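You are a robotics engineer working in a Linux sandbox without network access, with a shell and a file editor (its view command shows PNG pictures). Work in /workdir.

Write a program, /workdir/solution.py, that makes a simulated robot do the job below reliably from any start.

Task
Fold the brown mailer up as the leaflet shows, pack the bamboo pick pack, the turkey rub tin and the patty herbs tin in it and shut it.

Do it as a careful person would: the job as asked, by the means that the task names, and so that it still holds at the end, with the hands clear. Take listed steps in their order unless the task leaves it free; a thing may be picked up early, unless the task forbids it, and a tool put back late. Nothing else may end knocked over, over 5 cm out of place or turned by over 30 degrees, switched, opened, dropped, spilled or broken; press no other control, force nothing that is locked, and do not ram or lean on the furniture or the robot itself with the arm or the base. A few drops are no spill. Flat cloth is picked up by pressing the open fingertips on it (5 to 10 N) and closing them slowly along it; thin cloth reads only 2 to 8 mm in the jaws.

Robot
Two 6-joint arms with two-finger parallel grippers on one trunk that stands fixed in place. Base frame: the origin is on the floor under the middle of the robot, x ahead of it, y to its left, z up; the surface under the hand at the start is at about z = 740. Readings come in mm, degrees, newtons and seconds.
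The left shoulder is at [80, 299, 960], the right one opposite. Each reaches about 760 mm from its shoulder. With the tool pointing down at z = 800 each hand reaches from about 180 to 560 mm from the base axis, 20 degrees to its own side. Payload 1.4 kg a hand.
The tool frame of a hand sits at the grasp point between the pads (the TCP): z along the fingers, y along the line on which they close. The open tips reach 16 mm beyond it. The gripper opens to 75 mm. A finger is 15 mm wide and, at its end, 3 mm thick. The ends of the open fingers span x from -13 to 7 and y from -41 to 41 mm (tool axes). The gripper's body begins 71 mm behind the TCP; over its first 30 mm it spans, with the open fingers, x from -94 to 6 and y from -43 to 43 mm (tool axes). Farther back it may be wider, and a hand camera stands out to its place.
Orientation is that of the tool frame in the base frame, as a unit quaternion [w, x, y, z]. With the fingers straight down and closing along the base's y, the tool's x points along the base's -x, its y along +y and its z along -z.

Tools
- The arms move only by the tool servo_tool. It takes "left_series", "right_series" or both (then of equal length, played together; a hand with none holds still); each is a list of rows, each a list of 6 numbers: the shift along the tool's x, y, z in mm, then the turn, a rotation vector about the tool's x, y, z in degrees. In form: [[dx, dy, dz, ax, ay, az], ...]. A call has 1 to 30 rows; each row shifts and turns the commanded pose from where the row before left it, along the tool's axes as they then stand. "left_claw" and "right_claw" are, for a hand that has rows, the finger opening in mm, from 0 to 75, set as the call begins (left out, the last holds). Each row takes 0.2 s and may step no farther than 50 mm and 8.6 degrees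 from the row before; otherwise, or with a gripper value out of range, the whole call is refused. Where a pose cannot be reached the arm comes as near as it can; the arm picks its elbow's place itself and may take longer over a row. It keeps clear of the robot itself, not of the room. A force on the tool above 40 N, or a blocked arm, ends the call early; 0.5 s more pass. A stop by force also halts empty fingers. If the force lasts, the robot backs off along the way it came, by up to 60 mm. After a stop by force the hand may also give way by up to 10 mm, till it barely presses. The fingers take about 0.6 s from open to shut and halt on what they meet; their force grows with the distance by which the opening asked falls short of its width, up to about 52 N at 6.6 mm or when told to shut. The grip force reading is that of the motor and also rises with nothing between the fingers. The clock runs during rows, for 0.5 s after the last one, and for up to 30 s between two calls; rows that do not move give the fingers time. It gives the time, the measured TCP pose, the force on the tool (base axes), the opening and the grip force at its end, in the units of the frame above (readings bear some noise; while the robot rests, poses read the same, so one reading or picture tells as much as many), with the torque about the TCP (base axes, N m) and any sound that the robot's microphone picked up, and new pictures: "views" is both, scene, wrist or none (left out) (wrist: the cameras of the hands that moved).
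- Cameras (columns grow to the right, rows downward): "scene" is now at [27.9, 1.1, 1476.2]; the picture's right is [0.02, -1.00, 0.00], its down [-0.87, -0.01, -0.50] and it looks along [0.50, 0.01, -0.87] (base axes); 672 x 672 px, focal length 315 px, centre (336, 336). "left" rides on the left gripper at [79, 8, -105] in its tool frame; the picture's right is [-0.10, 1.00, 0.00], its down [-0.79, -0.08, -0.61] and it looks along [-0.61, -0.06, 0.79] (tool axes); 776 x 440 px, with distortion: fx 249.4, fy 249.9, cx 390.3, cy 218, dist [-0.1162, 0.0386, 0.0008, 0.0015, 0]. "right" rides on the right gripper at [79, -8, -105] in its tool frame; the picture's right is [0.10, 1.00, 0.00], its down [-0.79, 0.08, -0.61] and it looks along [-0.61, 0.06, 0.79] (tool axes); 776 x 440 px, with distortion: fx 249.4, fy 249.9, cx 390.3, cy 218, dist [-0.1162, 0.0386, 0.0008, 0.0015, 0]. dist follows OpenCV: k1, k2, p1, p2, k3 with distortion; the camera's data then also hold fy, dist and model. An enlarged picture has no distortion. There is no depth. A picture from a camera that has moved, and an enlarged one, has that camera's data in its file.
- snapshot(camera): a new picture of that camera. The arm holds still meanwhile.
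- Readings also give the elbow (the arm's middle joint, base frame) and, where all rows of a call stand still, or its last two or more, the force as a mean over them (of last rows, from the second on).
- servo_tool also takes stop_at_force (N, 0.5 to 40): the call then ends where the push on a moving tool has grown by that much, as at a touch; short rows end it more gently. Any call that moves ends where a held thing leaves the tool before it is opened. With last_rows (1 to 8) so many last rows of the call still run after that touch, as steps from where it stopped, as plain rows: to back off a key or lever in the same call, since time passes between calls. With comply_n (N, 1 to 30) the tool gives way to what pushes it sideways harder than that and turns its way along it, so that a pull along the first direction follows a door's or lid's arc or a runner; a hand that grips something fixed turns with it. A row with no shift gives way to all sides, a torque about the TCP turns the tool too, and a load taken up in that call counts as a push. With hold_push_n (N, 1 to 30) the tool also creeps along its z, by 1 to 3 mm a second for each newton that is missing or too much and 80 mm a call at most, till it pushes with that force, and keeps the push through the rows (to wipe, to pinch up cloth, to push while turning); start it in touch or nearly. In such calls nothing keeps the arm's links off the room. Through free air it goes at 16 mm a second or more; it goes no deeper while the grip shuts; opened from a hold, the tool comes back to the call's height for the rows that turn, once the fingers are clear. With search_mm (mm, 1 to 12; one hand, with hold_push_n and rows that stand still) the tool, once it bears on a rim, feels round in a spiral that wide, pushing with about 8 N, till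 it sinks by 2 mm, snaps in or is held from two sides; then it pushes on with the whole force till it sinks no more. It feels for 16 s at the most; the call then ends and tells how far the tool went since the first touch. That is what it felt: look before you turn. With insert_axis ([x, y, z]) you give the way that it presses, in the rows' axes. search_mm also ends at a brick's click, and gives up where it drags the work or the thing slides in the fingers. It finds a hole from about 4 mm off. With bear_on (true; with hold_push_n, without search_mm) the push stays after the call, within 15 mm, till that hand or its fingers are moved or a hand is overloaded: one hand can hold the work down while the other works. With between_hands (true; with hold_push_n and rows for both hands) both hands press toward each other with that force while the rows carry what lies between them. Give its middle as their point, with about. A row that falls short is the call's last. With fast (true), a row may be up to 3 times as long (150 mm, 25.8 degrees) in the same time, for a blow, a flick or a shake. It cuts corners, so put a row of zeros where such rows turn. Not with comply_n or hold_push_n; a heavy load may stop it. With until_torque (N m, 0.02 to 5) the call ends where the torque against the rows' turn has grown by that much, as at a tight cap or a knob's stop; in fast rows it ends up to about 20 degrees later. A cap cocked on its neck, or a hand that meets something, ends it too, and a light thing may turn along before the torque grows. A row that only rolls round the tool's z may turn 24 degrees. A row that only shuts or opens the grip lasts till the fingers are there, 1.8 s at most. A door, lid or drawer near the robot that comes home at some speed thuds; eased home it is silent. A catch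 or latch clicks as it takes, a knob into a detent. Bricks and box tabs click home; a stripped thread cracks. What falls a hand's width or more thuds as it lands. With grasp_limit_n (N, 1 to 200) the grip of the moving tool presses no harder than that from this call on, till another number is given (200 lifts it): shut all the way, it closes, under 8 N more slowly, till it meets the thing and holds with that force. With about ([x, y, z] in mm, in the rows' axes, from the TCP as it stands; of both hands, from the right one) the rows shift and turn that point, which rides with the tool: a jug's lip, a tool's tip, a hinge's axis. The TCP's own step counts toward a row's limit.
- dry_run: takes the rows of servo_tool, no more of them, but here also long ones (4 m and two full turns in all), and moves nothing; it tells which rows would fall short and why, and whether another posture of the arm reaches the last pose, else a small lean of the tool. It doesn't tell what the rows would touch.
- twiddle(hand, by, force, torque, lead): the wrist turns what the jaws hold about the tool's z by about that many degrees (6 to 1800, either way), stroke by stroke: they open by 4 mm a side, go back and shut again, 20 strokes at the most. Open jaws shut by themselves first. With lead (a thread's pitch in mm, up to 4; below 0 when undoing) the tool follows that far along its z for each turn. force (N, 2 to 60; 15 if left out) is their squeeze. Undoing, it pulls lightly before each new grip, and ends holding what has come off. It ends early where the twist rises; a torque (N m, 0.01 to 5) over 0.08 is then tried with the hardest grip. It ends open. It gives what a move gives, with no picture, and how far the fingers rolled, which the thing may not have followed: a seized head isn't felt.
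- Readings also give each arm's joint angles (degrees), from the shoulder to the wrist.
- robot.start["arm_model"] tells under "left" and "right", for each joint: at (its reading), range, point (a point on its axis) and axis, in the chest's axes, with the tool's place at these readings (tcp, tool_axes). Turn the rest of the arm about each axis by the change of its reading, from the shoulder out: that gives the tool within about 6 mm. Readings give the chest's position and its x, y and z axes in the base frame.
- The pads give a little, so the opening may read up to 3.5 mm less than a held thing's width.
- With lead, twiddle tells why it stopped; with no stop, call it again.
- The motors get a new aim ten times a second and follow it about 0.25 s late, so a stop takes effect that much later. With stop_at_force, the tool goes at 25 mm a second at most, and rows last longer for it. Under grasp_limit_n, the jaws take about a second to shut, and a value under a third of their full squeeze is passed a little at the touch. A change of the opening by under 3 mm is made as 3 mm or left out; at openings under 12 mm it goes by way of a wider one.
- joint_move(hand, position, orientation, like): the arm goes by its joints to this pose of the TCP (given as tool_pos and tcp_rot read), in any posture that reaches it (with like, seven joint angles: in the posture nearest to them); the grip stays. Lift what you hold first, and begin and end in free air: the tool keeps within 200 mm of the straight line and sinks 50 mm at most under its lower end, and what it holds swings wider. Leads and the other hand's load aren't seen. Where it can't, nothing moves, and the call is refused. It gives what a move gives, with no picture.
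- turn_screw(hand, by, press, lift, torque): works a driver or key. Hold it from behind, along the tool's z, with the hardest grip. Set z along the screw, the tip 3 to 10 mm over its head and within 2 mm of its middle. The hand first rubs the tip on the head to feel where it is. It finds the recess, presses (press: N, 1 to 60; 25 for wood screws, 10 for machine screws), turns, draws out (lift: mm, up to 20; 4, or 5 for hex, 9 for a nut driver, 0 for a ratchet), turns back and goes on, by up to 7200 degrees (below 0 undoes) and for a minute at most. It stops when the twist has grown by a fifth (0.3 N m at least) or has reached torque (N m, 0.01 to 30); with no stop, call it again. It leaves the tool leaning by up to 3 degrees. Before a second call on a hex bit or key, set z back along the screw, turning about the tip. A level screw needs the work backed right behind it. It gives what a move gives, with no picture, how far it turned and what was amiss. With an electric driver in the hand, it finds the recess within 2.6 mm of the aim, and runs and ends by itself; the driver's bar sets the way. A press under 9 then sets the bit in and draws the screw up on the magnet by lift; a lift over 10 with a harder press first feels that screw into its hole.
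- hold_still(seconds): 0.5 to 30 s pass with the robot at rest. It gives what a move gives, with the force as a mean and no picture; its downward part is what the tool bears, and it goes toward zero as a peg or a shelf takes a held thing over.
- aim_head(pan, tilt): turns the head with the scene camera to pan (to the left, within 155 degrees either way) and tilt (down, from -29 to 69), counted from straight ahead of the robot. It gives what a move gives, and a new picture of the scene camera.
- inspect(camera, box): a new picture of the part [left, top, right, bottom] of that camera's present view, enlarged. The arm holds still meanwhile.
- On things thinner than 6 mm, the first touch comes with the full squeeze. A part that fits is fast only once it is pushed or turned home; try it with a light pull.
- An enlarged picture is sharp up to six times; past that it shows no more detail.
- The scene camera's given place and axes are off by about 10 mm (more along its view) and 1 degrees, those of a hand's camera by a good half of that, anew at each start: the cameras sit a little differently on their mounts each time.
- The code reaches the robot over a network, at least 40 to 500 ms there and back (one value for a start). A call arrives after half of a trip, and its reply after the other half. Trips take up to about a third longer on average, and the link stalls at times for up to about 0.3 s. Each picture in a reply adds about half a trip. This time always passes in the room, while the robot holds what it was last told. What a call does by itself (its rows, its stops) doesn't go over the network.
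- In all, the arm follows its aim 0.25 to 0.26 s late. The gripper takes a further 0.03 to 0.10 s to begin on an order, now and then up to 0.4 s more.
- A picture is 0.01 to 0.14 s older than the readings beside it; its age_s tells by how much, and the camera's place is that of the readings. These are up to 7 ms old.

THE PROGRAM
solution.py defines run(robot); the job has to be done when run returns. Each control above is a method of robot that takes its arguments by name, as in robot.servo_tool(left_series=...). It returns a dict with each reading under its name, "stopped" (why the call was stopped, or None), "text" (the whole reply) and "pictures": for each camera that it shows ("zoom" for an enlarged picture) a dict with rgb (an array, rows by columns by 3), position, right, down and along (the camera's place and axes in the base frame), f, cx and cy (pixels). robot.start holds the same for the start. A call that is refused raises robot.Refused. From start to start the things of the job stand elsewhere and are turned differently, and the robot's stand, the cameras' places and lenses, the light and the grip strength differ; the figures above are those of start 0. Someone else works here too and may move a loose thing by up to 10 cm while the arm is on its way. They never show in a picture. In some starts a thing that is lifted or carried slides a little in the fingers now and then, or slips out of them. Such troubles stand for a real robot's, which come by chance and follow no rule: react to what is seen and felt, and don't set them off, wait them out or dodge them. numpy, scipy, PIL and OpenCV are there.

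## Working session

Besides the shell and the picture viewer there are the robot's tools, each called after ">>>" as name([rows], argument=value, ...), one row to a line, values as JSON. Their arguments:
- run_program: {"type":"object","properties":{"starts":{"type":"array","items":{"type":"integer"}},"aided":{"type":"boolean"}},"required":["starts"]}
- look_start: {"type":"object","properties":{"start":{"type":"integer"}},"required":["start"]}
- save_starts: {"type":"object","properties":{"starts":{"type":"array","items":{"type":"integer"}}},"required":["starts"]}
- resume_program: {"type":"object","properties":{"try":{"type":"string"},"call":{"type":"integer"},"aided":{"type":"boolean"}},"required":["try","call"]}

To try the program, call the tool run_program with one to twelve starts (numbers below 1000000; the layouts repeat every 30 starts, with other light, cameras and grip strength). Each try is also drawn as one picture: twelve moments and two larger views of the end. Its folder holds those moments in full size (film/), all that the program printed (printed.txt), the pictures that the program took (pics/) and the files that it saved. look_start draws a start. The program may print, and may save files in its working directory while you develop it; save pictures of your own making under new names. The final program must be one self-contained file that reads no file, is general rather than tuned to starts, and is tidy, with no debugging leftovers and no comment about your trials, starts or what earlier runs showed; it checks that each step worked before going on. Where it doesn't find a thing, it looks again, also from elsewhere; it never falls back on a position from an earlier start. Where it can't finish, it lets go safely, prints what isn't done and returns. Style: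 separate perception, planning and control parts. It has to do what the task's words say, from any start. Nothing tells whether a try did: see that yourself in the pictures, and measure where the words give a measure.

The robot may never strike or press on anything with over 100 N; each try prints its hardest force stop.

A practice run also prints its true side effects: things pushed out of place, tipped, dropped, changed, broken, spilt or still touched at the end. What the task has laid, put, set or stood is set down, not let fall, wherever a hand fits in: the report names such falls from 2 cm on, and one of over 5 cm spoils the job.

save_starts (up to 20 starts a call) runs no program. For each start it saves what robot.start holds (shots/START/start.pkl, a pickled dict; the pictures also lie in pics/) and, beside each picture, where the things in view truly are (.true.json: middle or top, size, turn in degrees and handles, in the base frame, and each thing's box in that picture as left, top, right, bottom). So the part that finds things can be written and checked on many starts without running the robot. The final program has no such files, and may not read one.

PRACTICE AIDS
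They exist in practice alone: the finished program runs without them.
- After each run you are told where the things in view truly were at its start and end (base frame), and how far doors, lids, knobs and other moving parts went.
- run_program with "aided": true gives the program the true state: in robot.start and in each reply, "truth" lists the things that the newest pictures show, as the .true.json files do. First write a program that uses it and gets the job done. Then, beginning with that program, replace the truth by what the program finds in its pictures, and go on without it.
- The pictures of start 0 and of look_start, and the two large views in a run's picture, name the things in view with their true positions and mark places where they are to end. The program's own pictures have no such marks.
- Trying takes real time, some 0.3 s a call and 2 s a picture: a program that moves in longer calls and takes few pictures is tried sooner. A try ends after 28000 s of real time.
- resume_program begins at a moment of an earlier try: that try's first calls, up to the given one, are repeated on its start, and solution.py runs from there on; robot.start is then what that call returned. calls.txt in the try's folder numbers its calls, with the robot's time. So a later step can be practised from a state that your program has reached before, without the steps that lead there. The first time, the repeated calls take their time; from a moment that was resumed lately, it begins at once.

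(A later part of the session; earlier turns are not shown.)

```bash
cd /workdir; cat src/50_control.py src/60_job.py; cat dev/harness.py
```

```text
# ======================================================================================
# Control
# ======================================================================================

class Rig:
    """The robot: moves the hands to true poses and takes pictures."""

    def __init__(self, robot):
        self.robot = robot
        self.reply = start = robot.start
        self.arms, self.sent, self.goal, self.joints, self.trim, self.leads = {}, {}, {}, {}, {}, {}
        for hand in HANDS:
            seat = inverse(read_pose(start, hand)) @ camera_pose(start["pictures"][hand])
            self.arms[hand] = ArmModel(start["arm_model"][hand], np.array(start["chest position"]), seat)
            self._start_from_reading(hand)
        self.scene_seat = np.eye(4)

    # -- readings --

    def read_joints(self, hand):
        arm, rounded = self.arms[hand], read_joints(self.reply, hand)
        exact = arm.solve(read_pose(self.reply, hand), rounded, arm.as_read)
        return rounded if exact is None else exact

    def tool(self, hand):
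        return self.arms[hand].truly(self.read_joints(hand))

    def point(self, hand, point=TIP):
        return carry(self.tool(hand), point)

    def opening(self, hand):
        return self.reply[hand + "_grip_width"]

    def force(self, hand):
        return np.array(self.reply[hand + "_ft_force"])

    def push(self, hand, point=TIP):
        """The force with which a point of the tool pushes, from how far the soft joints trail their aims."""
        joints = self.read_joints(hand)
        per_newton = np.stack([self.arms[hand].yield_to(joints, axis, point) for axis in np.eye(3)], 1)
        return np.linalg.lstsq(per_newton, self.leads[hand][0] - joints, rcond=None)[0]

    def strongest(self, hand, direction, point, lag=95.0):
        """The force in a direction up to which the hand doesn't trail its aim so far as to count as blocked."""
        arm, joints = self.arms[hand], self.joints[hand]
        step = difference(arm.as_read(joints + arm.yield_to(joints, 10 * direction, point)), arm.as_read(joints))
        return 10 * lag / np.linalg.norm(step[:3])

    def view(self, camera, box=None):
        if box is None:
            picture = self.robot.snapshot(camera=camera)["pictures"][camera]
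        else:
            picture = self.robot.inspect(camera=camera, box=[int(value) for value in box])["pictures"]["zoom"]
        return self.view_of(picture, camera)

    def view_of(self, picture, camera):
        if camera == "scene":
            return View(picture, camera_pose(picture) @ self.scene_seat, camera)
        return View(picture, self.tool(camera) @ self.arms[camera].seat(), camera, self.read_joints(camera))

    # -- moves --

    def _start_from_reading(self, hand):
        self.sent[hand] = read_pose(self.reply, hand)
        self.joints[hand] = self.read_joints(hand)
        self.goal[hand] = Aim(self.tool(hand))
        self.trim[hand] = np.zeros(6)
        self.leads[hand] = self.joints[hand], np.zeros(6)

    def models_changed(self):
        for hand in HANDS:
            goal = self.goal[hand]
            self.goal[hand] = Aim(self.arms[hand].truly(self.joints[hand]), goal.force, goal.point)

    def _with_lead(self, hand, joints):
        """The pose to send for a joint aim: each joint is led a little, to get over its friction."""
        last, lead = self.leads[hand]
        lead = np.clip(lead + 0.5 * (joints - last), -FRICTION_LEAD, FRICTION_LEAD)
        self.leads[hand] = joints, lead
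        return self.arms[hand].as_read(joints + lead)

    def _rows(self, aims):
        """Rows that take each hand through its list of joint aims; steps that are too long are split."""
        rows = {hand: [] for hand in aims}
        for index in range(max(len(series) for series in aims.values())):
            starts = dict(self.sent)
            ends = {hand: self._with_lead(hand, series[min(index, len(series) - 1)]) for hand, series in aims.items()}
            steps = np.array([difference(ends[hand], starts[hand]) for hand in aims])
            count = int(max(np.linalg.norm(steps[:, :3], axis=1).max() / 49,
                            np.linalg.norm(steps[:, 3:], axis=1).max() / 8.5)) + 1
            for hand in aims:
                for share in np.arange(1, count + 1) / count:
                    target = blend(starts[hand], ends[hand], share)
                    step = inverse(self.sent[hand]) @ target
                    rows[hand].append([float(value) for value in (*step[:3, 3], *turn_vector(step))])
                    self.sent[hand] = target
        return rows

    def _play(self, aims, claws=None, **options):
        """Sends the hands through their joint aims.  False if it was cut short."""
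        rows = self._rows(aims)
        options.update({hand + "_claw": float(claw) for hand, claw in (claws or {}).items()})
        for first in range(0, max(map(len, rows.values())), 30):
            self.reply = self.robot.servo_tool(**options, **{hand + "_series": rows[hand][first:first + 30] for hand in rows})
            if self.reply["stopped"] or any("out of reach" in key for key in self.reply):
                self.reply = self.robot.hold_still(seconds=0.5)
                for hand in aims:
                    self._start_from_reading(hand)
                return False
        return True

    def _joint_aim(self, hand, joints, aim):
        return joints + self.arms[hand].yield_to(joints, aim.force, aim.point) + self.trim[hand]

    def _row_count(self, hand, a, b, speed):
        step = difference(b.tool, a.tool)
        travel = np.linalg.norm(carry(b.tool, b.point) - carry(a.tool, b.point)) + 3 * np.linalg.norm(b.force - a.force)
        return int(np.ceil(max(travel / (0.2 * speed), np.linalg.norm(step[:3]) / 40, np.linalg.norm(step[3:]) / 7, 1)))

    def follow(self, paths, speed=120, claws=None, wait=0, **options):
        """Moves hands along straight lines through their aims; several hands pass theirs at the same time."""
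        paths = {hand: [aim if isinstance(aim, Aim) else Aim(aim) for aim in path] for hand, path in paths.items()}
        series = {hand: [] for hand in paths}
        last = {hand: self.goal[hand] for hand in paths}
        joints = {hand: self.joints[hand] for hand in paths}
        for index in range(max(len(path) for path in paths.values())):
            ends = {hand: path[min(index, len(path) - 1)] for hand, path in paths.items()}
            count = max(self._row_count(hand, last[hand], ends[hand], speed) for hand in paths)
            for hand, end in ends.items():
                centre = pose(end.point)
                for share in np.arange(1, count + 1) / count:
                    tool = blend(last[hand].tool @ centre, end.tool @ centre, share) @ inverse(centre)
                    joints[hand] = self.arms[hand].solve(tool, joints[hand])
                    if joints[hand] is None or self.arms[hand].margin(joints[hand]) < 0:
                        raise Trouble(f"the {hand} hand can't reach {np.round(tool[:3, 3])}")
                    force = last[hand].force + share * (end.force - last[hand].force)
                    series[hand].append(self._joint_aim(hand, joints[hand], Aim(tool, force, end.point)))
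            last = ends
        self.goal.update(last)
        self.joints.update(joints)
        return self._play({hand: rows + rows[-1:] * wait for hand, rows in series.items()}, claws, **options)

    def line(self, hand, *aims, claw=None, **options):
        return self.follow({hand: aims}, claws=None if claw is None else {hand: claw}, **options)

    def swing(self, goals, claws=None):
        """Moves hands through free air by their joints."""
        series = {}
        for hand, goal in goals.items():
            arm, start = self.arms[hand], self.joints[hand]
            end = arm.solve(goal, ready_joints(hand))
            if end is None or arm.margin(end) < 0:
                raise Trouble(f"the {hand} hand can't reach {np.round(goal[:3, 3])}")
            probes = [arm.as_read(start + share * (end - start)) for share in np.linspace(0, 1, 11)]
            steps = np.array([difference(b, a) for a, b in zip(probes, probes[1:])])
            count = int(np.ceil(10 * max(np.linalg.norm(steps[:, :3], axis=1).max() / 40,
                                         np.linalg.norm(steps[:, 3:], axis=1).max() / 7.5, 0.1)))
            series[hand] = [start + share * (end - start) for share in np.arange(1, count + 1) / count]
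            self.goal[hand], self.joints[hand], self.trim[hand] = Aim(goal), end, np.zeros(6)
        return self._play(series, claws)

    def settle(self, *hands, within=1.0, tries=3):
        """Trims away what friction has left between free hands and their goals."""
        for _ in range(tries):
            off = [hand for hand in hands
                   if np.linalg.norm(carry(self.tool(hand), TIP) - carry(self.goal[hand].tool, TIP)) > within]
            if not off:
                return
            for hand in off:
                self.trim[hand] += np.clip(0.7 * (self.joints[hand] - self.read_joints(hand)), -1.5, 1.5)
            self.follow({hand: [self.goal[hand]] for hand in off})


def ready_joints(hand):
    return np.array([20.0, 25.0, 105.0, 30.0, 90.0, 0.0])


# ======================================================================================
# The job
# ======================================================================================

def other(hand):
    return "right" if hand == "left" else "left"


class Job:
    def __init__(self, robot):
        self.rig = Rig(robot)
        self.calibration = Calibration(self.rig.arms)
        self.mailer = None
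        self.holder = None

    def park(self, *hands):
        self.rig.swing({hand: parked(hand) for hand in hands})

    def stand_by(self, hand):
        self.rig.swing({hand: beside(self.mailer, hand)})

    def find_mailer(self):
        place = find_blank(self.rig.view("scene"))
        if place is None:
            raise Trouble("the flat mailer was not found")
        self.mailer = Mailer(place)

    def calibrate(self):
        rig = self.rig
        self.calibration.blank_lies_at(self.mailer.place)
        for hand in HANDS:
            for goal in calibration_poses(hand, self.mailer.place):
                try:
                    rig.swing({hand: goal}, claws={hand: 75})
                except Trouble:
                    continue
                view = rig.view(hand)
                self.calibration.add_fingertips(view, rig.opening(hand))
                sighting = fit_blank(view, self.mailer.place)
                if sighting is not None:
                    self.calibration.add_sighting(view, sighting)
            self.park(hand)
        self.mailer = Mailer(self.calibration.solve())
        rig.models_changed()

    # -- holding the mailer down while the other hand works --

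    def hold(self, hand, panel, spot, leaning, force=18.0):
        rig, rotation = self.rig, attitude(self.mailer, hand, *leaning)
        place = self.mailer.point(panel, side_of(hand) * spot[0], spot[1], CARD)
        above = touch(place, rotation, DOWN)
        rig.swing({hand: shifted(backed_off(above.tool, 70), [0, 0, 15])}, claws={hand: 0})
        rig.line(hand, shifted(above.tool, [0, 0, 15]), shifted(above.tool, [0, 0, -3]), speed=90)
        force = min(force, rig.strongest(hand, DOWN, above.point))
        self.holder = hand
        self.work(hand, Aim(rig.tool(hand), force * DOWN, above.point), speed=90)
        self.note("hold", hand)

    def stop_holding(self):
        hand, self.holder = self.holder, None
        tool = self.rig.tool(hand)
        self.rig.line(hand, tool, shifted(tool, [0, 0, 15]), shifted(backed_off(tool, 70), [0, 0, 15]), speed=150)

    def work(self, hand, *aims, claw=None, **options):
        """Moves a hand through aims, while the holder takes a share of its push."""
        paths = {hand: [aim if isinstance(aim, Aim) else Aim(aim) for aim in aims]}
        if self.holder == other(hand):
            held = self.rig.goal[self.holder]
            paths[self.holder] = [Aim(held.tool, [*(-0.55 * aim.force[:2]), held.force[2]], held.point)
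                                  for aim in paths[hand]]
        if not self.rig.follow(paths, claws=None if claw is None else {hand: claw}, **options):
            raise Trouble(f"the {hand} hand was stopped")

    def pry(self, hand, pry, press, lift, angle):
        rig = self.rig
        rig.swing({hand: backed_off(pry.aim(0, (-9, 0, 15)).tool, 30)}, claws={hand: pry.OPENING})
        self.work(hand, pry.aim(0, (-9, 0, 6)), speed=90)
        rig.settle(hand, within=2)
        self.work(hand, pry.aim(0, (-8, 0, -3)), pry.aim(0, (3, 0, -3)), speed=40)
        rig.trim[hand][:] = 0
        offset = pry.offset_of(rig.tool(hand))
        self.note("touched", hand, offset)
        self.work(hand, pry.aim(0, offset + [0.3 * press, 0, -0.6], press, -3), speed=60)
        offset = pry.offset_of(rig.tool(hand))
        self.note("engaged", hand, offset)
        self.work(hand, *[pry.aim(step, offset, press, lift * min(step / 12, 1))
                          for step in np.linspace(0, angle, 7)[1:]], speed=70)
        self.note("pried", hand, pry.offset_of(rig.tool(hand), angle) - offset)
        self.work(hand, pry.aim(0.7 * angle, offset, 0.6 * press), pry.aim(0.6 * angle, (-15, offset[1], 0)), speed=90)

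    def sweep(self, sweep, end, rest):
        """Folds a crease to `end` and lets it come back to about `rest`."""
        rig, hand, start = self.rig, sweep.hand, sweep.start
        ready = sweep.aim(start, gap=16)
        rig.swing({hand: backed_off(ready.tool, 50)}, claws={hand: 0})
        self.work(hand, ready, sweep.aim(start, gap=2), speed=90)
        angles = np.linspace(start, end, int((end - start) / 12) + 2)[1:]
        self.work(hand, *[sweep.aim(angle, sweep.force(angle)) for angle in angles], speed=80)
        force = sweep.force(end)
        for _ in range(3):
            lag = sweep.lag(end, rig.tool(hand))
            self.note("swept", hand, f"lag {lag:.0f}")
            if lag < 3:
                break
            force += min(lag, 15) * 0.13
            self.work(hand, sweep.aim(end, force), speed=80)
        self.look(hand)
        shares = np.linspace(1, 0, 6)[1:]
        clear = sweep.aim(rest, gap=12)
        self.work(hand, *[sweep.aim(rest + share * (end - rest), 0.6 * share * force) for share in shares], clear,
                  backed_off(clear.tool, 70), speed=120)
        self.mailer = self.mailer.folded({sweep.crease: rest})
        self.stand_by(hand)


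import sys, os, time, pickle, glob
import core
from core import *
np.set_printoptions(precision=1,suppress=True,linewidth=200)
MOCK=False
LOG=open('log.txt','a'); T0=time.time()
def log(*a): print(*a,file=LOG,flush=True)
class Wrap:
    def __init__(s,robot,n=0): s.r=robot; s.n=n; s.start=robot.start; s.Refused=robot.Refused; s.last=robot.start; s.truth={}
    def __getattr__(s,k):
        def f(**kw):
            s.n+=1; r=getattr(s.r,k)(**kw); s.last=r
            for t in r.get('truth') or []: s.truth[t['name']]=t
            sh=[q for q in r if 'out of reach' in q]
            if sh or r.get('stopped'): log('  !!',s.n,k,r.get('stopped'),[(q[:5],str(r[q])[:150]) for q in sh])
            snd=[l for l in r['text'].split('\n') if 'sound' in l or 'click' in l or 'heard' in l]
            if snd: log('  sound',s.n,snd)
            return r
        return f
def truth(job,r=None):
    r=r or job.rig.robot.last; o=''
    for t in r.get('truth') or []:
        n=t['name']
        if n=='brown mailer': o=f"box {t['centre']} {t['yaw']:.0f} tilt {t['tilt']} "+o
        elif 'now' in t: o+=f"{''.join(w[0] for w in n.split()[2:])}={t['now']:.0f} " if abs(t['now'])>.5 else ''
    log('   T',job.rig.robot.n,o)
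def status(job,h,tag='',point=TIP):
    rig=job.rig; I=inverse(job.mailer.place); p=carry(I,carry(rig.tool(h),point)); g=carry(I,carry(rig.goal[h].tool,point))
    log(job.rig.robot.n,tag,h[0],'goal',g,'at',p,'push',I[:3,:3]@rig.push(h,point),'w',rig.opening(h),f"t={rig.reply['time']:.0f} real={time.time()-T0:.0f}")
def zoom(job,half=260,at=(0,40,30)):
    rig=job.rig; v=job.scene0; c=v.pixels(carry(job.mailer.place,at)); d=np.linalg.norm(carry(job.mailer.place,at)-v.camera[:3,3]); k=half*v.focal[0]/d
    w=rig.view('scene',[c[0]-k,c[1]-k,c[0]+k,c[1]+k]); truth(job); return w
def save(job,name):
    rb=job.rig.robot; job.rig.robot=None
    pickle.dump((rb.n,job),open(f'ck_{name}.pkl','wb')); job.rig.robot=rb; log('CHECKPOINT',name,'call',rb.n)
def load(robot,run,name):
    n,job=pickle.load(open(glob.glob(f'/workdir/runs/{run:03d}_*/ck_{name}.pkl')[0],'rb')); job.rig.robot=Wrap(robot,n)
    if not hasattr(job.rig,'leads'): job.rig.leads={h:(job.rig.joints[h],np.zeros(6)) for h in HANDS}
    if not hasattr(job,'holder'): job.holder=None
    return job
NAMES={'front wall':'front','back wall':'back','lid':'lid','tuck flap':'tuck'}
for a,b in (('front ear','front_ear'),('back ear','back_ear'),('outer wall','outer'),('wall top','rim'),('inner wall','inner'),('lid wing','wing')):
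    NAMES['right '+a]=b+'+'; NAMES['left '+a]=b+'-'
PIV={'wing':(87,172.8),'front_ear':(95,-88.8),'back_ear':(95,88.8),'rim':(161.2,0),'outer':(98.2,0),'inner':(168,0),'lid':(0,119.5),'tuck':(0,229),'back':(0,56.4),'front':(0,-56.4)}
def true_mailer(things,old=None):
    """Mailer in the true base frame from a truth list."""
    ang={NAMES[t['name'][13:]]:t['now'] for t in things if 'now' in t}
    m=[t for t in things if t['name']=='brown mailer']
    place=on_table(*m[0]['centre'][:2],m[0]['yaw']) if m else old.place
    ml=Mailer(np.eye(4),{**(old.angles if old else {}),**ang}); src=[];dst=[]
    for t in things:
        n=NAMES.get(t['name'][13:])
        if not n: continue
        k=PANELS[n].parent; ok=True
        while k!='floor': ok&=k in ang; k=PANELS[k].parent
        if ok: p=PIV[n.rstrip('+-')]; src.append(ml.point(n,p[0]*(-1 if n[-1]=='-' else 1),p[1],1.4)); dst.append(t['pivot'])
    if m: src.append((0,0,1.4)); dst.append(m[0]['centre'])
    if len(src)>=3:
        v=minimise(lambda v:np.r_[(carry(place@twist(v),src)-dst).ravel(),v[3:]*.1],np.zeros(6),5); place=place@twist(v)
    if np.degrees(np.arccos(min(place[2,2],1)))<1.2 and place[2,3]<742: place=on_table(*place[:2,3],yaw_of(place))
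    ml.place=place
    return ml,ang
def fmt(a): return ' '.join(f'{k}={v:.0f}' for k,v in a.items() if abs(v)>.7)
def use_truth(job,views=('scene',),quiet=False):
    """Dev only: sets job.mailer from the truth (through the gauge job.gauge)."""
    if MOCK: return
    things={}
    for v in views:
        if v=='scene':
            c=job.scene0.pixels(carry(job.mailer.place,(0,40,60))); k=125
            job.rig.view('scene',[c[0]-k,c[1]-k,c[0]+k,c[1]+k])
        else: job.rig.view(v)
        for t in job.rig.robot.last.get('truth') or []: things[t['name']]=t
    old=Mailer(inverse(job.gauge)@job.mailer.place,job.mailer.angles)
    ml,ang=true_mailer(list(things.values()),old); job.mailer=Mailer(job.gauge@ml.place,ml.angles); m=things.get('brown mailer',{})
    if not quiet: log('   T',job.rig.robot.n,job.mailer.place[:2,3],f'{yaw_of(job.mailer.place):.1f}',f"tilt {m.get('tilt')}" if m.get('tilt') else '',fmt(ang))
def closeup(job,h,c,half=22):
    if MOCK: return
    rig=job.rig; a=rig.arms[h]; p=carry(inverse(a.seat()),c); u=p[:2]/p[2]*249.4+[390,218]
    v=rig.view(h,[u[0]-half*1.4,u[1]-half,u[0]+half*1.4,u[1]+half]); im=v.raw.astype(float); im=np.clip((im/np.percentile(im,97))**.6*240,0,255).astype(np.uint8)
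    cv2.imwrite(f'close_{rig.robot.n:03d}.png',im[...,::-1]); truth(job)
def quiet(f):
    import traceback
    def run(robot):
        try: f(robot)
        except Exception as e:
            log('EXC',[f'{os.path.basename(t.filename)}:{t.lineno}' for t in traceback.extract_tb(e.__traceback__)[1:]],repr(e))
            if MOCK: raise
    return run


def look(job,*views):
    use_truth(job,views or ('scene',))
def note(job,tag,h,*more):
    if not MOCK:
        rig=job.rig; g=rig.goal[h]; I=job.mailer.place[:3,:3].T
        log(' ',rig.robot.n,tag,h[0],'off',I@(rig.point(h,g.point)-carry(g.tool,g.point)),'push',I@rig.push(h,g.point),'w',rig.opening(h),*more,f"t={rig.reply['time']:.0f}")
Job.look=look; Job.note=note
```

```bash
cd /workdir; cat src/30_camera.py src/32_blank.py; cat dev/vis.py dev/opt.py tools/mock.py tools/mock_check.py
```

```text
# ======================================================================================
# Perception: pictures
# ======================================================================================

def camera_pose(picture):
    axes = np.array([picture["right"], picture["down"], picture["along"]], float).T
    return pose(picture["position"], Rotation.from_matrix(axes).as_matrix())


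class View:
    """A picture with its lens and the best known pose of its camera."""

    def __init__(self, picture, camera, name, joints=None):
        self.name, self.camera, self.joints = name, camera, joints
        self.focal = np.array([picture["f"], picture.get("fy", picture["f"])])
        self.centre = np.array([picture["cx"], picture["cy"]]) - 0.5
        self.distortion = np.array(picture["dist"], float) if picture.get("dist") is not None else None
        self.raw = np.asarray(picture["rgb"])
        self.rgb = cv2.GaussianBlur(self.raw.astype(np.float32), (0, 0), 0.8)
        self.size = np.array(self.raw.shape[1::-1])

    def pixels(self, points, camera=None):
        """Pixels of base-frame points; NaN for those beside or behind the camera."""
        local = carry(inverse(self.camera if camera is None else camera), points)
        flat = local[..., :2] / np.where(local[..., 2:] > 5, local[..., 2:], np.nan)
        if self.distortion is not None:
            k1, k2, p1, p2, _ = self.distortion
            x, y = flat[..., 0], flat[..., 1]
            r = x * x + y * y
            gain = 1 + k1 * r + k2 * r * r
            flat = np.stack([x * gain + 2 * p1 * x * y + p2 * (r + 2 * x * x),
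                             y * gain + p1 * (r + 2 * y * y) + 2 * p2 * x * y], -1)
        return flat * self.focal + self.centre

    def rays(self, pixels):
        flat = (np.asarray(pixels, float).reshape(-1, 2) - self.centre) / self.focal
        if self.distortion is not None:
            criteria = (cv2.TERM_CRITERIA_COUNT, 20, 0)
            flat = cv2.undistortPointsIter(flat[:, None], np.eye(3), self.distortion, None, None, criteria)[:, 0]
        return np.c_[flat, np.ones(len(flat))] @ self.camera[:3, :3].T

    def on_level(self, pixels, height):
        rays = self.rays(pixels)
        return self.camera[:3, 3] + rays * ((height - self.camera[2, 3]) / rays[:, 2:])

    def colours(self, pixels):
        """Colours at these pixels; NaN outside the picture."""
        where = np.nan_to_num(pixels, nan=-9.0, posinf=-9.0, neginf=-9.0)
        return np.stack([map_coordinates(self.rgb[..., channel], [where[..., 1], where[..., 0]], order=1, cval=np.nan)
                         for channel in range(3)], -1)

    def from_above(self, xs, ys, height):
        """The picture redrawn on a level plane: rows along xs, columns along ys."""
        grid = np.stack([*np.meshgrid(xs, ys, indexing="ij"), np.full((len(xs), len(ys)), height)], -1)
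        return self.colours(self.pixels(grid))


def warmth(rgb):
    """High on brown card, about zero on the blue table and on the robot."""
    return (rgb[..., 0] - rgb[..., 2]) / (rgb.mean(-1) + 10)


def find_fingertip(grey, guess):
    """Pixel of the dark, upward pointing fingertip near the guess, or None."""
    left, top = np.round(guess).astype(int) - 35
    patch = cv2.resize(grey[top:top + 85, left:left + 70], None, fx=4, fy=4, interpolation=cv2.INTER_CUBIC)
    dark, light = np.percentile(patch[-60:], 15), np.percentile(patch[:200], 60)
    labels = cv2.connectedComponents((patch < (dark + light) / 2).astype(np.uint8))[1]
    finger = np.bincount(labels[-1][labels[-1] > 0], minlength=1).argmax()
    if finger == 0:
        return None
    rows, columns = np.nonzero(labels == finger)
    end = columns[rows < rows.min() + 12]
    if rows.min() == 0 or np.ptp(end) > 36:
        return None
    return np.array([left + (end.mean() + 0.5) / 4, top + rows.min() / 4]) - 0.5


def fingertip_corners(opening):
    """The points of the fingers that the hand camera sees as their tips (tool frame)."""
    return np.array([[6.0, side * (opening / 2 + 1.0), 15.3] for side in (-1, 1)])


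# ======================================================================================
# Perception: the flat blank, and the calibration on it
# ======================================================================================

def outline_samples(names, spacing=4.0):
    """Points along the cut edges of panels on the flat blank: their panels, places and outward normals."""
    owners, points, normals = [], [], []
    for name in names:
        panel = PANELS[name]
        for edge, (a, b) in enumerate(zip(panel.outline, np.roll(panel.outline, -1, 0))):
            length = np.linalg.norm(b - a)
            if edge in panel.joined or length < 7:
                continue
            count = int(length // spacing)
            for share in (np.arange(count) + 0.5) / count:
                owners.append(name)
                points.append([*(a + share * (b - a)), CARD])
                normals.append([(b - a)[1] / length, (a - b)[0] / length, 0.0])
    return np.array(owners), np.array(points), np.array(normals)


def _blank_border():
    _, points, normals = outline_samples(PANELS)
    beyond = (points + 6 * normals)[:, :2]
    free = [all(cv2.pointPolygonTest(panel.outline.astype(np.float32), tuple(point), False) < 0
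                for panel in PANELS.values()) for point in beyond]
    at_tab = (np.abs(points[:, 0]) > 229) & (np.abs(np.abs(points[:, 1]) - 30) < 13)
    return points[free & ~at_tab], normals[free & ~at_tab]


BORDER, BORDER_NORMALS = _blank_border()


def find_blank(view):
    """Rough place of the flat blank, by matching its shape to the brown part of the table."""
    cell = 5.0
    xs, ys = np.arange(-50, 1000, cell), np.arange(-650, 650, cell)
    rgb = view.from_above(xs, ys, TABLE_Z + CARD)
    with np.errstate(invalid="ignore"):
        heat, green = warmth(rgb), (rgb[..., 1] - rgb[..., 2]) / (rgb[..., 0] - rgb[..., 2] + 1e-3)
        brown = (heat > 0.55) & (green > 0.25) & (green < 0.75)
        evidence = brown - 1.0 * ((heat < 0.35) & (rgb.mean(-1) > 0.6 * np.median(rgb[brown].mean(-1))))
    half = 62
    best = (-np.inf, None)
    for yaw in range(0, 360, 4):
        shape = np.zeros((2 * half + 1,) * 2, np.uint8)
        for panel in PANELS.values():
            corners = panel.outline @ rot_z(yaw)[:2, :2].T / cell + half
            cv2.fillPoly(shape, [np.round(corners[:, ::-1]).astype(np.int32)], 1)
        template = 2.0 * shape - cv2.dilate(shape, np.ones((9, 9), np.uint8))
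        score = cv2.matchTemplate(evidence.astype(np.float32), template.astype(np.float32), cv2.TM_CCORR)
        i, j = np.unravel_index(score.argmax(), score.shape)
        if score[i, j] / shape.sum() > best[0]:
            best = (score[i, j] / shape.sum(), on_table(xs[i + half], ys[j + half], yaw))
    return best[1] if best[0] > 0.45 else None


def image_normals(view, points, alongs, outwards):
    """Pixels of edge points, and the unit normals of their edges in the picture, pointing outward."""
    pixels = view.pixels(points)
    tangents = view.pixels(points + alongs) - pixels
    normals = tangents[:, ::-1] * [1, -1] / (np.linalg.norm(tangents, axis=1)[:, None] + 1e-9)
    return pixels, normals * np.sign(((view.pixels(points + outwards) - pixels) * normals).sum(1))[:, None]


def peak_offsets(strength, weight, offsets):
    """For each row, the offset of its best weighted peak (between samples) and that peak's score."""
    score = strength * weight
    index = score[:, 1:-1].argmax(1) + 1
    rows = np.arange(len(index))
    before, peak, after = strength[rows, index - 1], strength[rows, index], strength[rows, index + 1]
    fraction = np.clip(0.5 * (before - after) / np.minimum(before - 2 * peak + after, -1e-6), -1, 1)
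    return offsets[index] + fraction * (offsets[1] - offsets[0]), score[rows, index]


def fit_blank(view, place, reach=40):
    """Fits the flat blank's border to a picture.  Gives its pose in the camera's frame, or None."""
    alongs = np.cross([0, 0, 1], BORDER_NORMALS)
    for span in [span for span in (40, 30, 20, 12, 8, 5, 3, 3) if span <= reach]:
        pixels, normals = image_normals(view, carry(place, BORDER), alongs @ place[:3, :3].T,
                                        BORDER_NORMALS @ place[:3, :3].T)
        offsets = np.arange(-span - 5, span + 5.01, 0.5)
        rgb = view.colours(pixels[:, None] + offsets[None, :, None] * normals[:, None])
        red, heat, light = rgb[..., 0] - rgb[..., 2], warmth(rgb), rgb.mean(-1)
        with np.errstate(invalid="ignore"):
            card_to_table = (heat[:, 5:-15] > 0.5) & (heat[:, 20:] < 0.3) & (light[:, 20:] > 0.45 * light[:, 5:-15])
        found, score = peak_offsets(np.nan_to_num(red[:, 9:-11] - red[:, 11:-9]),
                                    card_to_table * np.exp(-0.5 * (offsets[10:-10] / span) ** 2), offsets[10:-10])
        seen = score > 3
        if seen.sum() < 40:
            return None
        targets, normals, points = (pixels + found[:, None] * normals)[seen], normals[seen], carry(place, BORDER[seen])
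        middle = points.mean(0)

        def misses(step):
            moved = carry(pose(step[:3]) @ about(middle, turn(step[3:])), points)
            along_normal = np.nan_to_num(((view.pixels(moved) - targets) * normals).sum(1))
            return np.r_[along_normal / max(span / 5, 0.5), step * [0.02, 0.02, 0.02, 0.1, 0.1, 0.1]]

        step = minimise(misses, np.zeros(6), 4, outliers=len(points))
        place = pose(step[:3]) @ about(middle, turn(step[3:])) @ place
    close = np.abs(misses(step)[:-6]) < 2
    if close.sum() < 70 or close.mean() < 0.7 or np.linalg.eigvalsh(np.cov(points[close].T))[1] < 45 ** 2:
        return None
    return inverse(view.camera) @ place


class Calibration:
    """Finds the errors of both arms from their cameras' sightings of the blank and of their own fingertips."""

    def __init__(self, arms):
        self.arms = arms
        self.places = []
        self.sightings = []
        self.fingertips = []

    def blank_lies_at(self, place):
        """Sightings from now on are of the blank as it lies about there."""
        self.places.append(np.array([*place[:2, 3], yaw_of(place)]))

    def add_sighting(self, view, blank_in_camera):
        torques = self.arms[view.name].weight_torques(view.joints)
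        self.sightings.append((view.name, view.joints, torques, len(self.places) - 1, blank_in_camera))

    def add_fingertips(self, view, opening):
        corners = fingertip_corners(opening)
        grey = view.rgb.mean(-1)
        found = [find_fingertip(grey, guess) for guess in view.pixels(corners, self.arms[view.name].camera_seat)]
        if all(pixel is not None for pixel in found):
            self.fingertips.append((view, corners, np.array(found)))

    def _misses(self, values):
        size = len(ArmModel.SPREAD)
        errors = dict(zip(HANDS, (values[:size], values[size:2 * size])))
        places = [on_table(*place) for place in values[2 * size:].reshape(-1, 3)]
        seats = {hand: self.arms[hand].seat(errors[hand]) for hand in HANDS}
        misses = []
        for hand, joints, torques, index, blank_in_camera in self.sightings:
            seen = places[index] @ inverse(seats[hand] @ blank_in_camera)
            misses.append(difference(seen, self.arms[hand].truly(joints, errors[hand], torques)) * [1, 1, 1, 4, 4, 4])
        for view, corners, found in self.fingertips:
            misses.append((view.pixels(corners, seats[view.name]) - found).ravel())
        return np.concatenate(misses + [errors[hand] / ArmModel.SPREAD for hand in HANDS])

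    def solve(self):
        """Updates the arm models and gives the blank's latest place."""
        size = len(ArmModel.SPREAD)
        values = np.concatenate([self.arms[hand].errors for hand in HANDS] + self.places)
        values = minimise(self._misses, values, 2)
        values = minimise(lambda trial: self._misses(trial) / 2.5, values, 3,
                          outliers=6 * len(self.sightings) + 4 * len(self.fingertips))
        for i, hand in enumerate(HANDS):
            self.arms[hand].errors = values[i * size:(i + 1) * size]
        self.places = list(values[2 * size:].reshape(-1, 3))
        self.misses = self._misses(values)
        return on_table(*self.places[-1])


"""Offline hand model, clearances and drawings."""
import sys; sys.path.insert(0,'/workdir/dev')
from core import *
from scipy.spatial import cKDTree, ConvexHull
def finger_section(z): return np.interp(-z,[-16,0,20,50,71],[-7,-13,-32,-62,-94]), 3+0.22*(16-z)
def hand_parts(w,hand='left'):
    parts=[]; zs=[16,0,-20,-50,-71]
    for s in (-1,1):
        for a,b in zip(zs,zs[1:]):
            parts.append(('f+' if s>0 else 'f-',np.array([[x,s*y,z] for z in (a,b) for x in (finger_section(z)[0],6) for y in (w/2,w/2+finger_section(z)[1])])))
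    box=lambda x0,x1,y0,y1,z0,z1:np.array([[x,y,z] for x in (x0,x1) for y in (y0,y1) for z in (z0,z1)],float)
    h=max(45,w/2+22); parts.append(('rail',box(-94,6,-h,h,-105,-71)))
    parts.append(('motor',np.array([[-44+32*cos(a),32*sin(a),z] for a in range(0,360,45) for z in (-105,-250)])))
    c=8 if hand=='left' else -8
    parts.append(('cam',box(70,100,c-16,c+16,-126,-95))); parts.append(('boom',box(-10,80,-14,14,-135,-115)))
    return parts
_cache={}
def hand_cloud(w,hand='left'):
    k=(round(w),hand)
    if k not in _cache:
        rng=np.random.default_rng(0); pts=[];names=[]
        for n,p in hand_parts(w,hand):
            H=ConvexHull(p); q=[p]
            for t in H.simplices:
                a,b,c=p[t]; m=int(max(np.linalg.norm(b-a),np.linalg.norm(c-a),np.linalg.norm(c-b))/(3 if p[:,2].max()>-10 else 7))+1
                q.append(np.array([a+(b-a)*i/m+(c-a)*j/m for i in range(m+1) for j in range(m+1-i)]))
            q=np.unique(np.round(np.vstack(q)/(1 if p[:,2].max()>-10 else 2))*(1 if p[:,2].max()>-10 else 2),axis=0); pts.append(q); names+=[n]*len(q)
        _cache[k]=(np.vstack(pts),np.array(names))
    return _cache[k]
def panel_dist(p,panel):
    """signed-ish distance of points (flat frame) to the slab of a panel"""
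    o=panel.outline; a=o; b=np.roll(o,-1,0); d=b-a
    r=p[:,None,:2]-a[None]; t=np.clip((r*d).sum(-1)/(d*d).sum(-1),0,1); e=np.linalg.norm(r-t[...,None]*d,axis=-1).min(1)
    cross=((a[None,:,1]>p[:,None,1])!=(b[None,:,1]>p[:,None,1]))&(p[:,None,0]<d[None,:,0]*(p[:,None,1]-a[None,:,1])/(d[None,:,1]+1e-12)+a[None,:,0])
    e[cross.sum(1)%2==1]=0; h=np.abs(p[:,2]-1.5)-1.5
    return np.where(e==0,h,np.hypot(e,np.maximum(h,0)))
def clear(tool,w,mailer,hand='left',limit=8,tipz=8):
    """{panel: (dist, part, tool point)} for what comes nearer than limit; tips (z>tipz) are listed apart"""
    pts,names=hand_cloud(w,hand); P=carry(tool,pts); out={}
    for n,F in [(n,mailer.frame(n)) for n in PANELS]:
        q=carry(inverse(F),P); near=np.abs(q[:,2])<limit+3
        if not near.any(): continue
        d=panel_dist(q[near],PANELS[n]); tip=pts[near][:,2]>tipz
        for tag,m in (('',~tip),('@tip',tip)):
            if m.any() and d[m].min()<limit: i=np.flatnonzero(m)[d[m].argmin()]; out[n+tag]=(round(d[i],1),names[near][i],pts[near][i].round().astype(int).tolist())
    z=P[:,2]-TABLE_Z; m=pts[:,2]<=tipz
    if z[m].min()<limit: out['table']=(round(z[m].min(),1),names[m][z[m].argmin()])
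    return out
def arm_cloud(arm,q,w,hand):
    tool,pts,_=arm.chain(q); c=[carry(tool,hand_cloud(w,hand)[0][::3])]; r=[np.zeros(len(c[0]))]
    for a,b in ((pts[2],pts[3]),(pts[3],pts[4])): c.append(a+np.linspace(0,1,15)[:,None]*(b-a)); r.append(np.full(15,40.))
    return np.vstack(c),np.concatenate(r)
def hands_gap(arms,qs,ws):
    (a,ra),(b,rb)=[arm_cloud(arms[h],qs[h],ws[h],h) for h in HANDS]; best=1e9
    for m in (rb==0,rb>0):
        d,i=cKDTree(b[m]).query(a); best=min(best,(d-ra-rb[m][i]).min())
    return best
def draw(mailer,tools,views=((-150,25),(-90,0),(180,0),(180,89)),size=330,span=460,centre=(0,30,70),extra=()):
    """tools: list of (pose, opening, hand). views: (azimuth of the eye in the mailer frame, elevation)."""
    ims=[]; I=inverse(mailer.place)
    polys=[]
    for n,F in [(n,mailer.frame(n)) for n in PANELS]: o=PANELS[n].outline; polys.append((carry(I@F,np.c_[o,np.full(len(o),1.5)]),(90,150,205),False))
    for T,w,h in tools:
        for n,p in hand_parts(w,h): polys.append((carry(I@T,p),(200,120,60) if h=='left' else (90,170,90),True))
    for p in extra: polys.append((np.asarray(p,float),(60,60,220),True))
    for az,el in views:
        eye=rot_z(az)@rot_y(-el)@[1,0,0]; r=rot_z(az)@[0,1,0]; u=np.cross(eye,r); im=np.full((size,size,3),255,np.uint8)
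        for p,col,hull in sorted(polys,key=lambda t:t[0].mean(0)@eye):
            q=((np.c_[(p-centre)@r,-(p-centre)@u]*size/span+size/2)*8).astype(np.int32)
            if hull: q=cv2.convexHull(q)[:,0]
            o=im.copy(); cv2.fillPoly(o,[q],col,cv2.LINE_AA,3); im=cv2.addWeighted(o,.55,im,.45,0); cv2.polylines(im,[q],True,tuple(int(c*.5) for c in col),1,cv2.LINE_AA,3)
        ims.append(im)
    return np.hstack(ims)
def nominal_arms():
    import pickle; s=pickle.load(open('/workdir/shots/14/start.pkl','rb'))
    return {h:ArmModel(s['arm_model'][h],np.array(s['chest position']),inverse(read_pose(s,h))@camera_pose(s['pictures'][h])) for h in HANDS}
ARMS=nominal_arms()
def reach(hand,T):
    a=ARMS[hand]; q=a.solve(T,ready_joints(hand),a.as_read)
    return (None,-99) if q is None else (q,round(a.margin(q)))
"""Offline search for hand attitudes."""
from vis import *
import itertools
PUSHED=[None]
def score(hand,T,w,state,others=(),skip=(),tipz=-3,q0=None):
    a=ARMS[hand]; q=a.solve(T,ready_joints(hand) if q0 is None else q0,a.as_read)
    if q is None: return -99,'reach',None
    s={'joint':a.margin(q)-8,'J5':q[4]-20,'J3':q[2]-35}
    if min(s.values())<-8: return min(s.values()),min(s,key=s.get),q
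    pts,names=hand_cloud(w,hand); pts=pts[::2]; P=carry(T,pts); back=16-pts[:,2]; slack=np.clip((45-back)*.3,0,99)
    for n in PANELS:
        if n in skip: continue
        p=carry(inverse(state.frame(n)),P); o=PANELS[n].outline
        near=(np.abs(p[:,2])<30)&(p[:,0]>o[:,0].min()-30)&(p[:,0]<o[:,0].max()+30)&(p[:,1]>o[:,1].min()-30)&(p[:,1]<o[:,1].max()+30)
        if near.any():
            d=panel_dist(p[near],PANELS[n])
            if n==PUSHED[0]: d=np.where(np.abs(d-np.abs(p[near,2]-1.5)+1.5)<1e-6,-p[near,2],d)
            s[n]=(d+slack[near]-8*(d<-.5)*(back[near]>8)).min()
    s['table']=(P[:,2]-740+slack).min(); s['plate']=np.hypot(np.maximum(P[:,0]-135,0),np.maximum(np.abs(P[:,2]-880)-15,0)).min()-25
    for h,qo,wo in others: s['gap']=hands_gap(ARMS,{hand:q,h:qo},{hand:w,h:wo})-10
    k=min(s,key=s.get); return s[k],k,q
def search(hand,make,w=0,others=(),skip=(),I=range(-10,61,10),B=range(-20,51,10),S=range(-60,166,30),top=5,cap=99):
    """make(rotation maker) -> (tool, state)"""
    out=[]
    for l in itertools.product(I,B,S):
        if np.hypot(*l[:2])>65: continue
        T,state=make(l); s,k,_=score(hand,T,w,state,(),skip); out.append((s,l,k))
    out.sort(reverse=True); res=[]
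    if others:
        for s,l,k in out[:60]:
            T,state=make(l); s,k,_=score(hand,T,w,state,others,skip); res.append((s,l,k))
        out=sorted(res,reverse=True)
    return ' '.join(f'{l}:{s:.0f}{k}' for s,l,k in out[:top])
def holder(hand,m,spot,lean,panel='floor'):
    T=touch(m.point(panel,side_of(hand)*spot[0],spot[1],3),attitude(m,hand,*lean),DOWN).tool
    s,k,q=score(hand,T,0,m,skip=(panel,)); a=ARMS[hand]; d=difference(a.as_read(q+a.yield_to(q,10*DOWN,TIP)),a.as_read(q))
    print('holder',spot,lean,round(s),k,'N',round(950/np.linalg.norm(d[:3]))); return (hand,q,0)
def sweep_search(m,hand,crease,spot,angles,others=(),**k):
    PUSHED[0]=crease
    for a in angles:
        make=lambda l:(Sweep(m,hand,crease,spot,[(0,*l)],[(0,0)]).aim(a).tool,m.folded({crease:a}))
        print(crease,a,search(hand,make,0,others,**k),flush=True)
def sweep_check(sw,angles,others=()):
    PUSHED[0]=sw.crease; o=f'{sw.crease}: '
    for a in angles:
        s,k,q=score(sw.hand,sw.aim(a).tool,0,sw.mailer.folded({sw.crease:a}),others); o+=f'{a}:{s:.0f}{k} '
    for a in (angles[0],80):
        s,k,q=score(sw.hand,backed_off(sw.aim(a,gap=16).tool,60),0,sw.mailer,others); o+=f'| off {s:.0f}{k} '
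    print(o)
"""Runs solution.py against a perfect kinematic robot without pictures: catches reach errors."""
import sys,os,pickle,glob,runpy,traceback; sys.path.insert(0,'/workdir/dev'); os.chdir('/tmp'); open('log.txt','w')
import harness, core
from core import *
class Mock:
    Refused=Exception; start=None
    def bind(s,job): s.job=job; s.rig=job.rig; s.T=dict(job.rig.sent); s.q={h:job.rig.read_joints(h) for h in HANDS}; s.w={h:job.rig.opening(h) for h in HANDS}; s.t=0
    def reply(s):
        r=dict(stopped=None,text='',time=s.t,pictures={})
        for h in HANDS:
            x,y,z,w=Rotation.from_matrix(s.T[h][:3,:3]).as_quat(); q=s.q[h]
            r.update({h+'_tool_pos':s.T[h][:3,3],h+'_tcp_rot':[w,x,y,z],h+'_joint angles':[q[0],q[1],0,*q[2:]],h+'_grip_width':s.w[h],h+'_ft_force':[0,0,0],h+'_finger_force':0})
        return r
    def servo_tool(s,**k):
        for h in HANDS:
            for row in k.get(h+'_series',[]):
                assert np.linalg.norm(row[:3])<=50 and np.linalg.norm(row[3:])<=8.6,row
            s.w[h]=k.get(h+'_claw',s.w[h])
        if os.environ.get('GAP'): import vis; print('gap',s.rig.robot.n,round(vis.hands_gap(s.rig.arms,s.q,s.w)),{h[0]:s.T[h][:3,3].round() for h in HANDS},{h[0]:s.q[h].round() for h in HANDS})
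        for h in HANDS:
            if k.get(h+'_series'): s.q[h]=s.rig.joints[h]; s.T[h]=s.rig.arms[h].as_read(s.q[h])
        s.t+=.7+.2*max(len(k.get(h+'_series',[])) for h in HANDS)
        return s.reply()
    def hold_still(s,**k): return s.reply()
    def snapshot(s,camera,box=None):
        p=dict(rgb=np.zeros((8,8,3),np.uint8),position=[0,0,1500],right=[0,-1,0],down=[-1,0,0],along=[0,0,-1],f=300,cx=4,cy=4); r=s.reply(); r['pictures']={camera:p,'zoom':p}; return r
    inspect=snapshot
m=Mock(); m.start=pickle.load(open('/workdir/shots/14/start.pkl','rb')); load0=harness.load; init0=core.Job.__init__
def init(job,robot): init0(job,robot); m.bind(job)
core.Job.__init__=init
def load(robot,*a):
    job=load0(robot,*a); m.bind(job); return job
harness.load=load; harness.MOCK=True; core.Job.calibrate=lambda *a,**k:None
exec(open('/workdir/tools/mock_check.py').read())
try: runpy.run_path(sys.argv[1] if len(sys.argv)>1 else '/workdir/solution.py')['run'](m); print('mock ok',round(m.t),'s')
except Exception as e: print('MOCK FAIL',[f'{os.path.basename(f.filename)}:{f.lineno}' for f in traceback.extract_tb(e.__traceback__) if 'solution' in f.filename or 'core' in f.filename],repr(e))
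# clearance checks along mocked moves; CL=limit (mm), DRAW=call,call,.. -> /tmp/a.png
import vis
LIM=float(os.environ.get('CL',6)); DRAW=[int(v) for v in os.environ.get('DRAW','').split(',') if v]; IMS=[]
LAST=[None]; frame0=Mailer.frame; aim0=Aim.__init__
def frame(s,n): LAST[0]=s; return frame0(s,n)
def aim_init(s,*a,**k): aim0(s,*a,**k); s.state=LAST[0]
Mailer.frame=frame; Aim.__init__=aim_init
follow0=Rig.follow; swing0=Rig.swing
def where():
    return '>'.join(f'{f.name}:{f.lineno}' for f in traceback.extract_stack() if ('solution' in f.filename or f.filename.endswith('core.py') or 'exp' in f.filename) and f.name not in('work','line'))[-46:]
def check(rig,samples,claws):
    keep=LAST[0]; worst={}; ws={h:(claws or {}).get(h,m.w[h]) for h in HANDS}; q=dict(rig.joints); gap=1e9; marg=99
    for tools,state in samples:
        for h,T in tools.items():
            r=rig.arms[h].solve(T,q[h]); q[h]=q[h] if r is None else r; marg=min(marg,rig.arms[h].margin(q[h]))
            for k,v in vis.clear(T,ws[h],state,h,LIM,tipz=-3).items():
                if h==m.job.holder and k in('floor','table') or k==getattr(m.job,'gripped',0): continue
                if '@' not in k and v[0]<worst.get((h[0],k),(99,))[0]: worst[h[0],k]=v[:2]
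            P=carry(T,vis.hand_cloud(ws[h],h)[0]); d=np.hypot(np.maximum(P[:,0]-135,0),np.maximum(np.abs(P[:,2]-880)-15,0)).min()
            if d<25 and d<worst.get((h[0],'plate'),(99,))[0]: worst[h[0],'plate']=(round(d),'')
        gap=min(gap,vis.hands_gap(rig.arms,q,ws))
    txt=' '.join(f'{h}:{k}={v[0]:.0f}{v[1]}' for (h,k),v in worst.items())+(f' GAP={gap:.0f}' if gap<25 else '')+(f' JOINT={marg:.0f}{[q[h].round().tolist() for h in tools]}' if marg<8 else '')
    if txt or os.environ.get('ALL'): print(rig.robot.n+1,where(),txt)
    if rig.robot.n+1 in DRAW:
        tools,state=samples[-1]; IMS.append(vis.draw(state,[(rig.arms[h].truly(q[h]),ws[h],h) for h in HANDS])); cv2.imwrite('/tmp/a.png',np.vstack(IMS))
    LAST[0]=keep
def mix(a,b,t): return Mailer(blend(a.place,b.place,t),{k:a.angles[k]+t*(b.angles[k]-a.angles[k]) for k in a.angles})
def follow(rig,paths,speed=120,claws=None,**k):
    hs=[h for h in paths if h!=m.job.holder] or list(paths); h=hs[0]; prev={g:rig.goal[g].tool for g in paths}; ps=None; samples=[]
    for i in range(max(map(len,paths.values()))):
        a={g:p[min(i,len(p)-1)] for g,p in paths.items()}; st=getattr(a[h],'state',None) or m.job.mailer; T={g:getattr(x,'tool',x) for g,x in a.items()}
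        if ps is not None or not isinstance(a[h],Aim): samples.append(({g:blend(prev[g],T[g],.5) for g in T},mix(ps or st,st,.5)))
        samples.append((T,st)); prev,ps=T,st
    check(rig,samples,claws); return follow0(rig,paths,speed,claws,**k)
def swing(rig,goals,claws=None):
    ends={h:rig.arms[h].solve(g,ready_joints(h)) for h,g in goals.items()}
    if all(e is not None for e in ends.values()):
        check(rig,[({h:rig.arms[h].truly(rig.joints[h]+t*(e-rig.joints[h])) for h,e in ends.items()},m.job.mailer) for t in np.linspace(.15,1,7)],claws)
    return swing0(rig,goals,claws)
Rig.follow=follow; Rig.swing=swing
```

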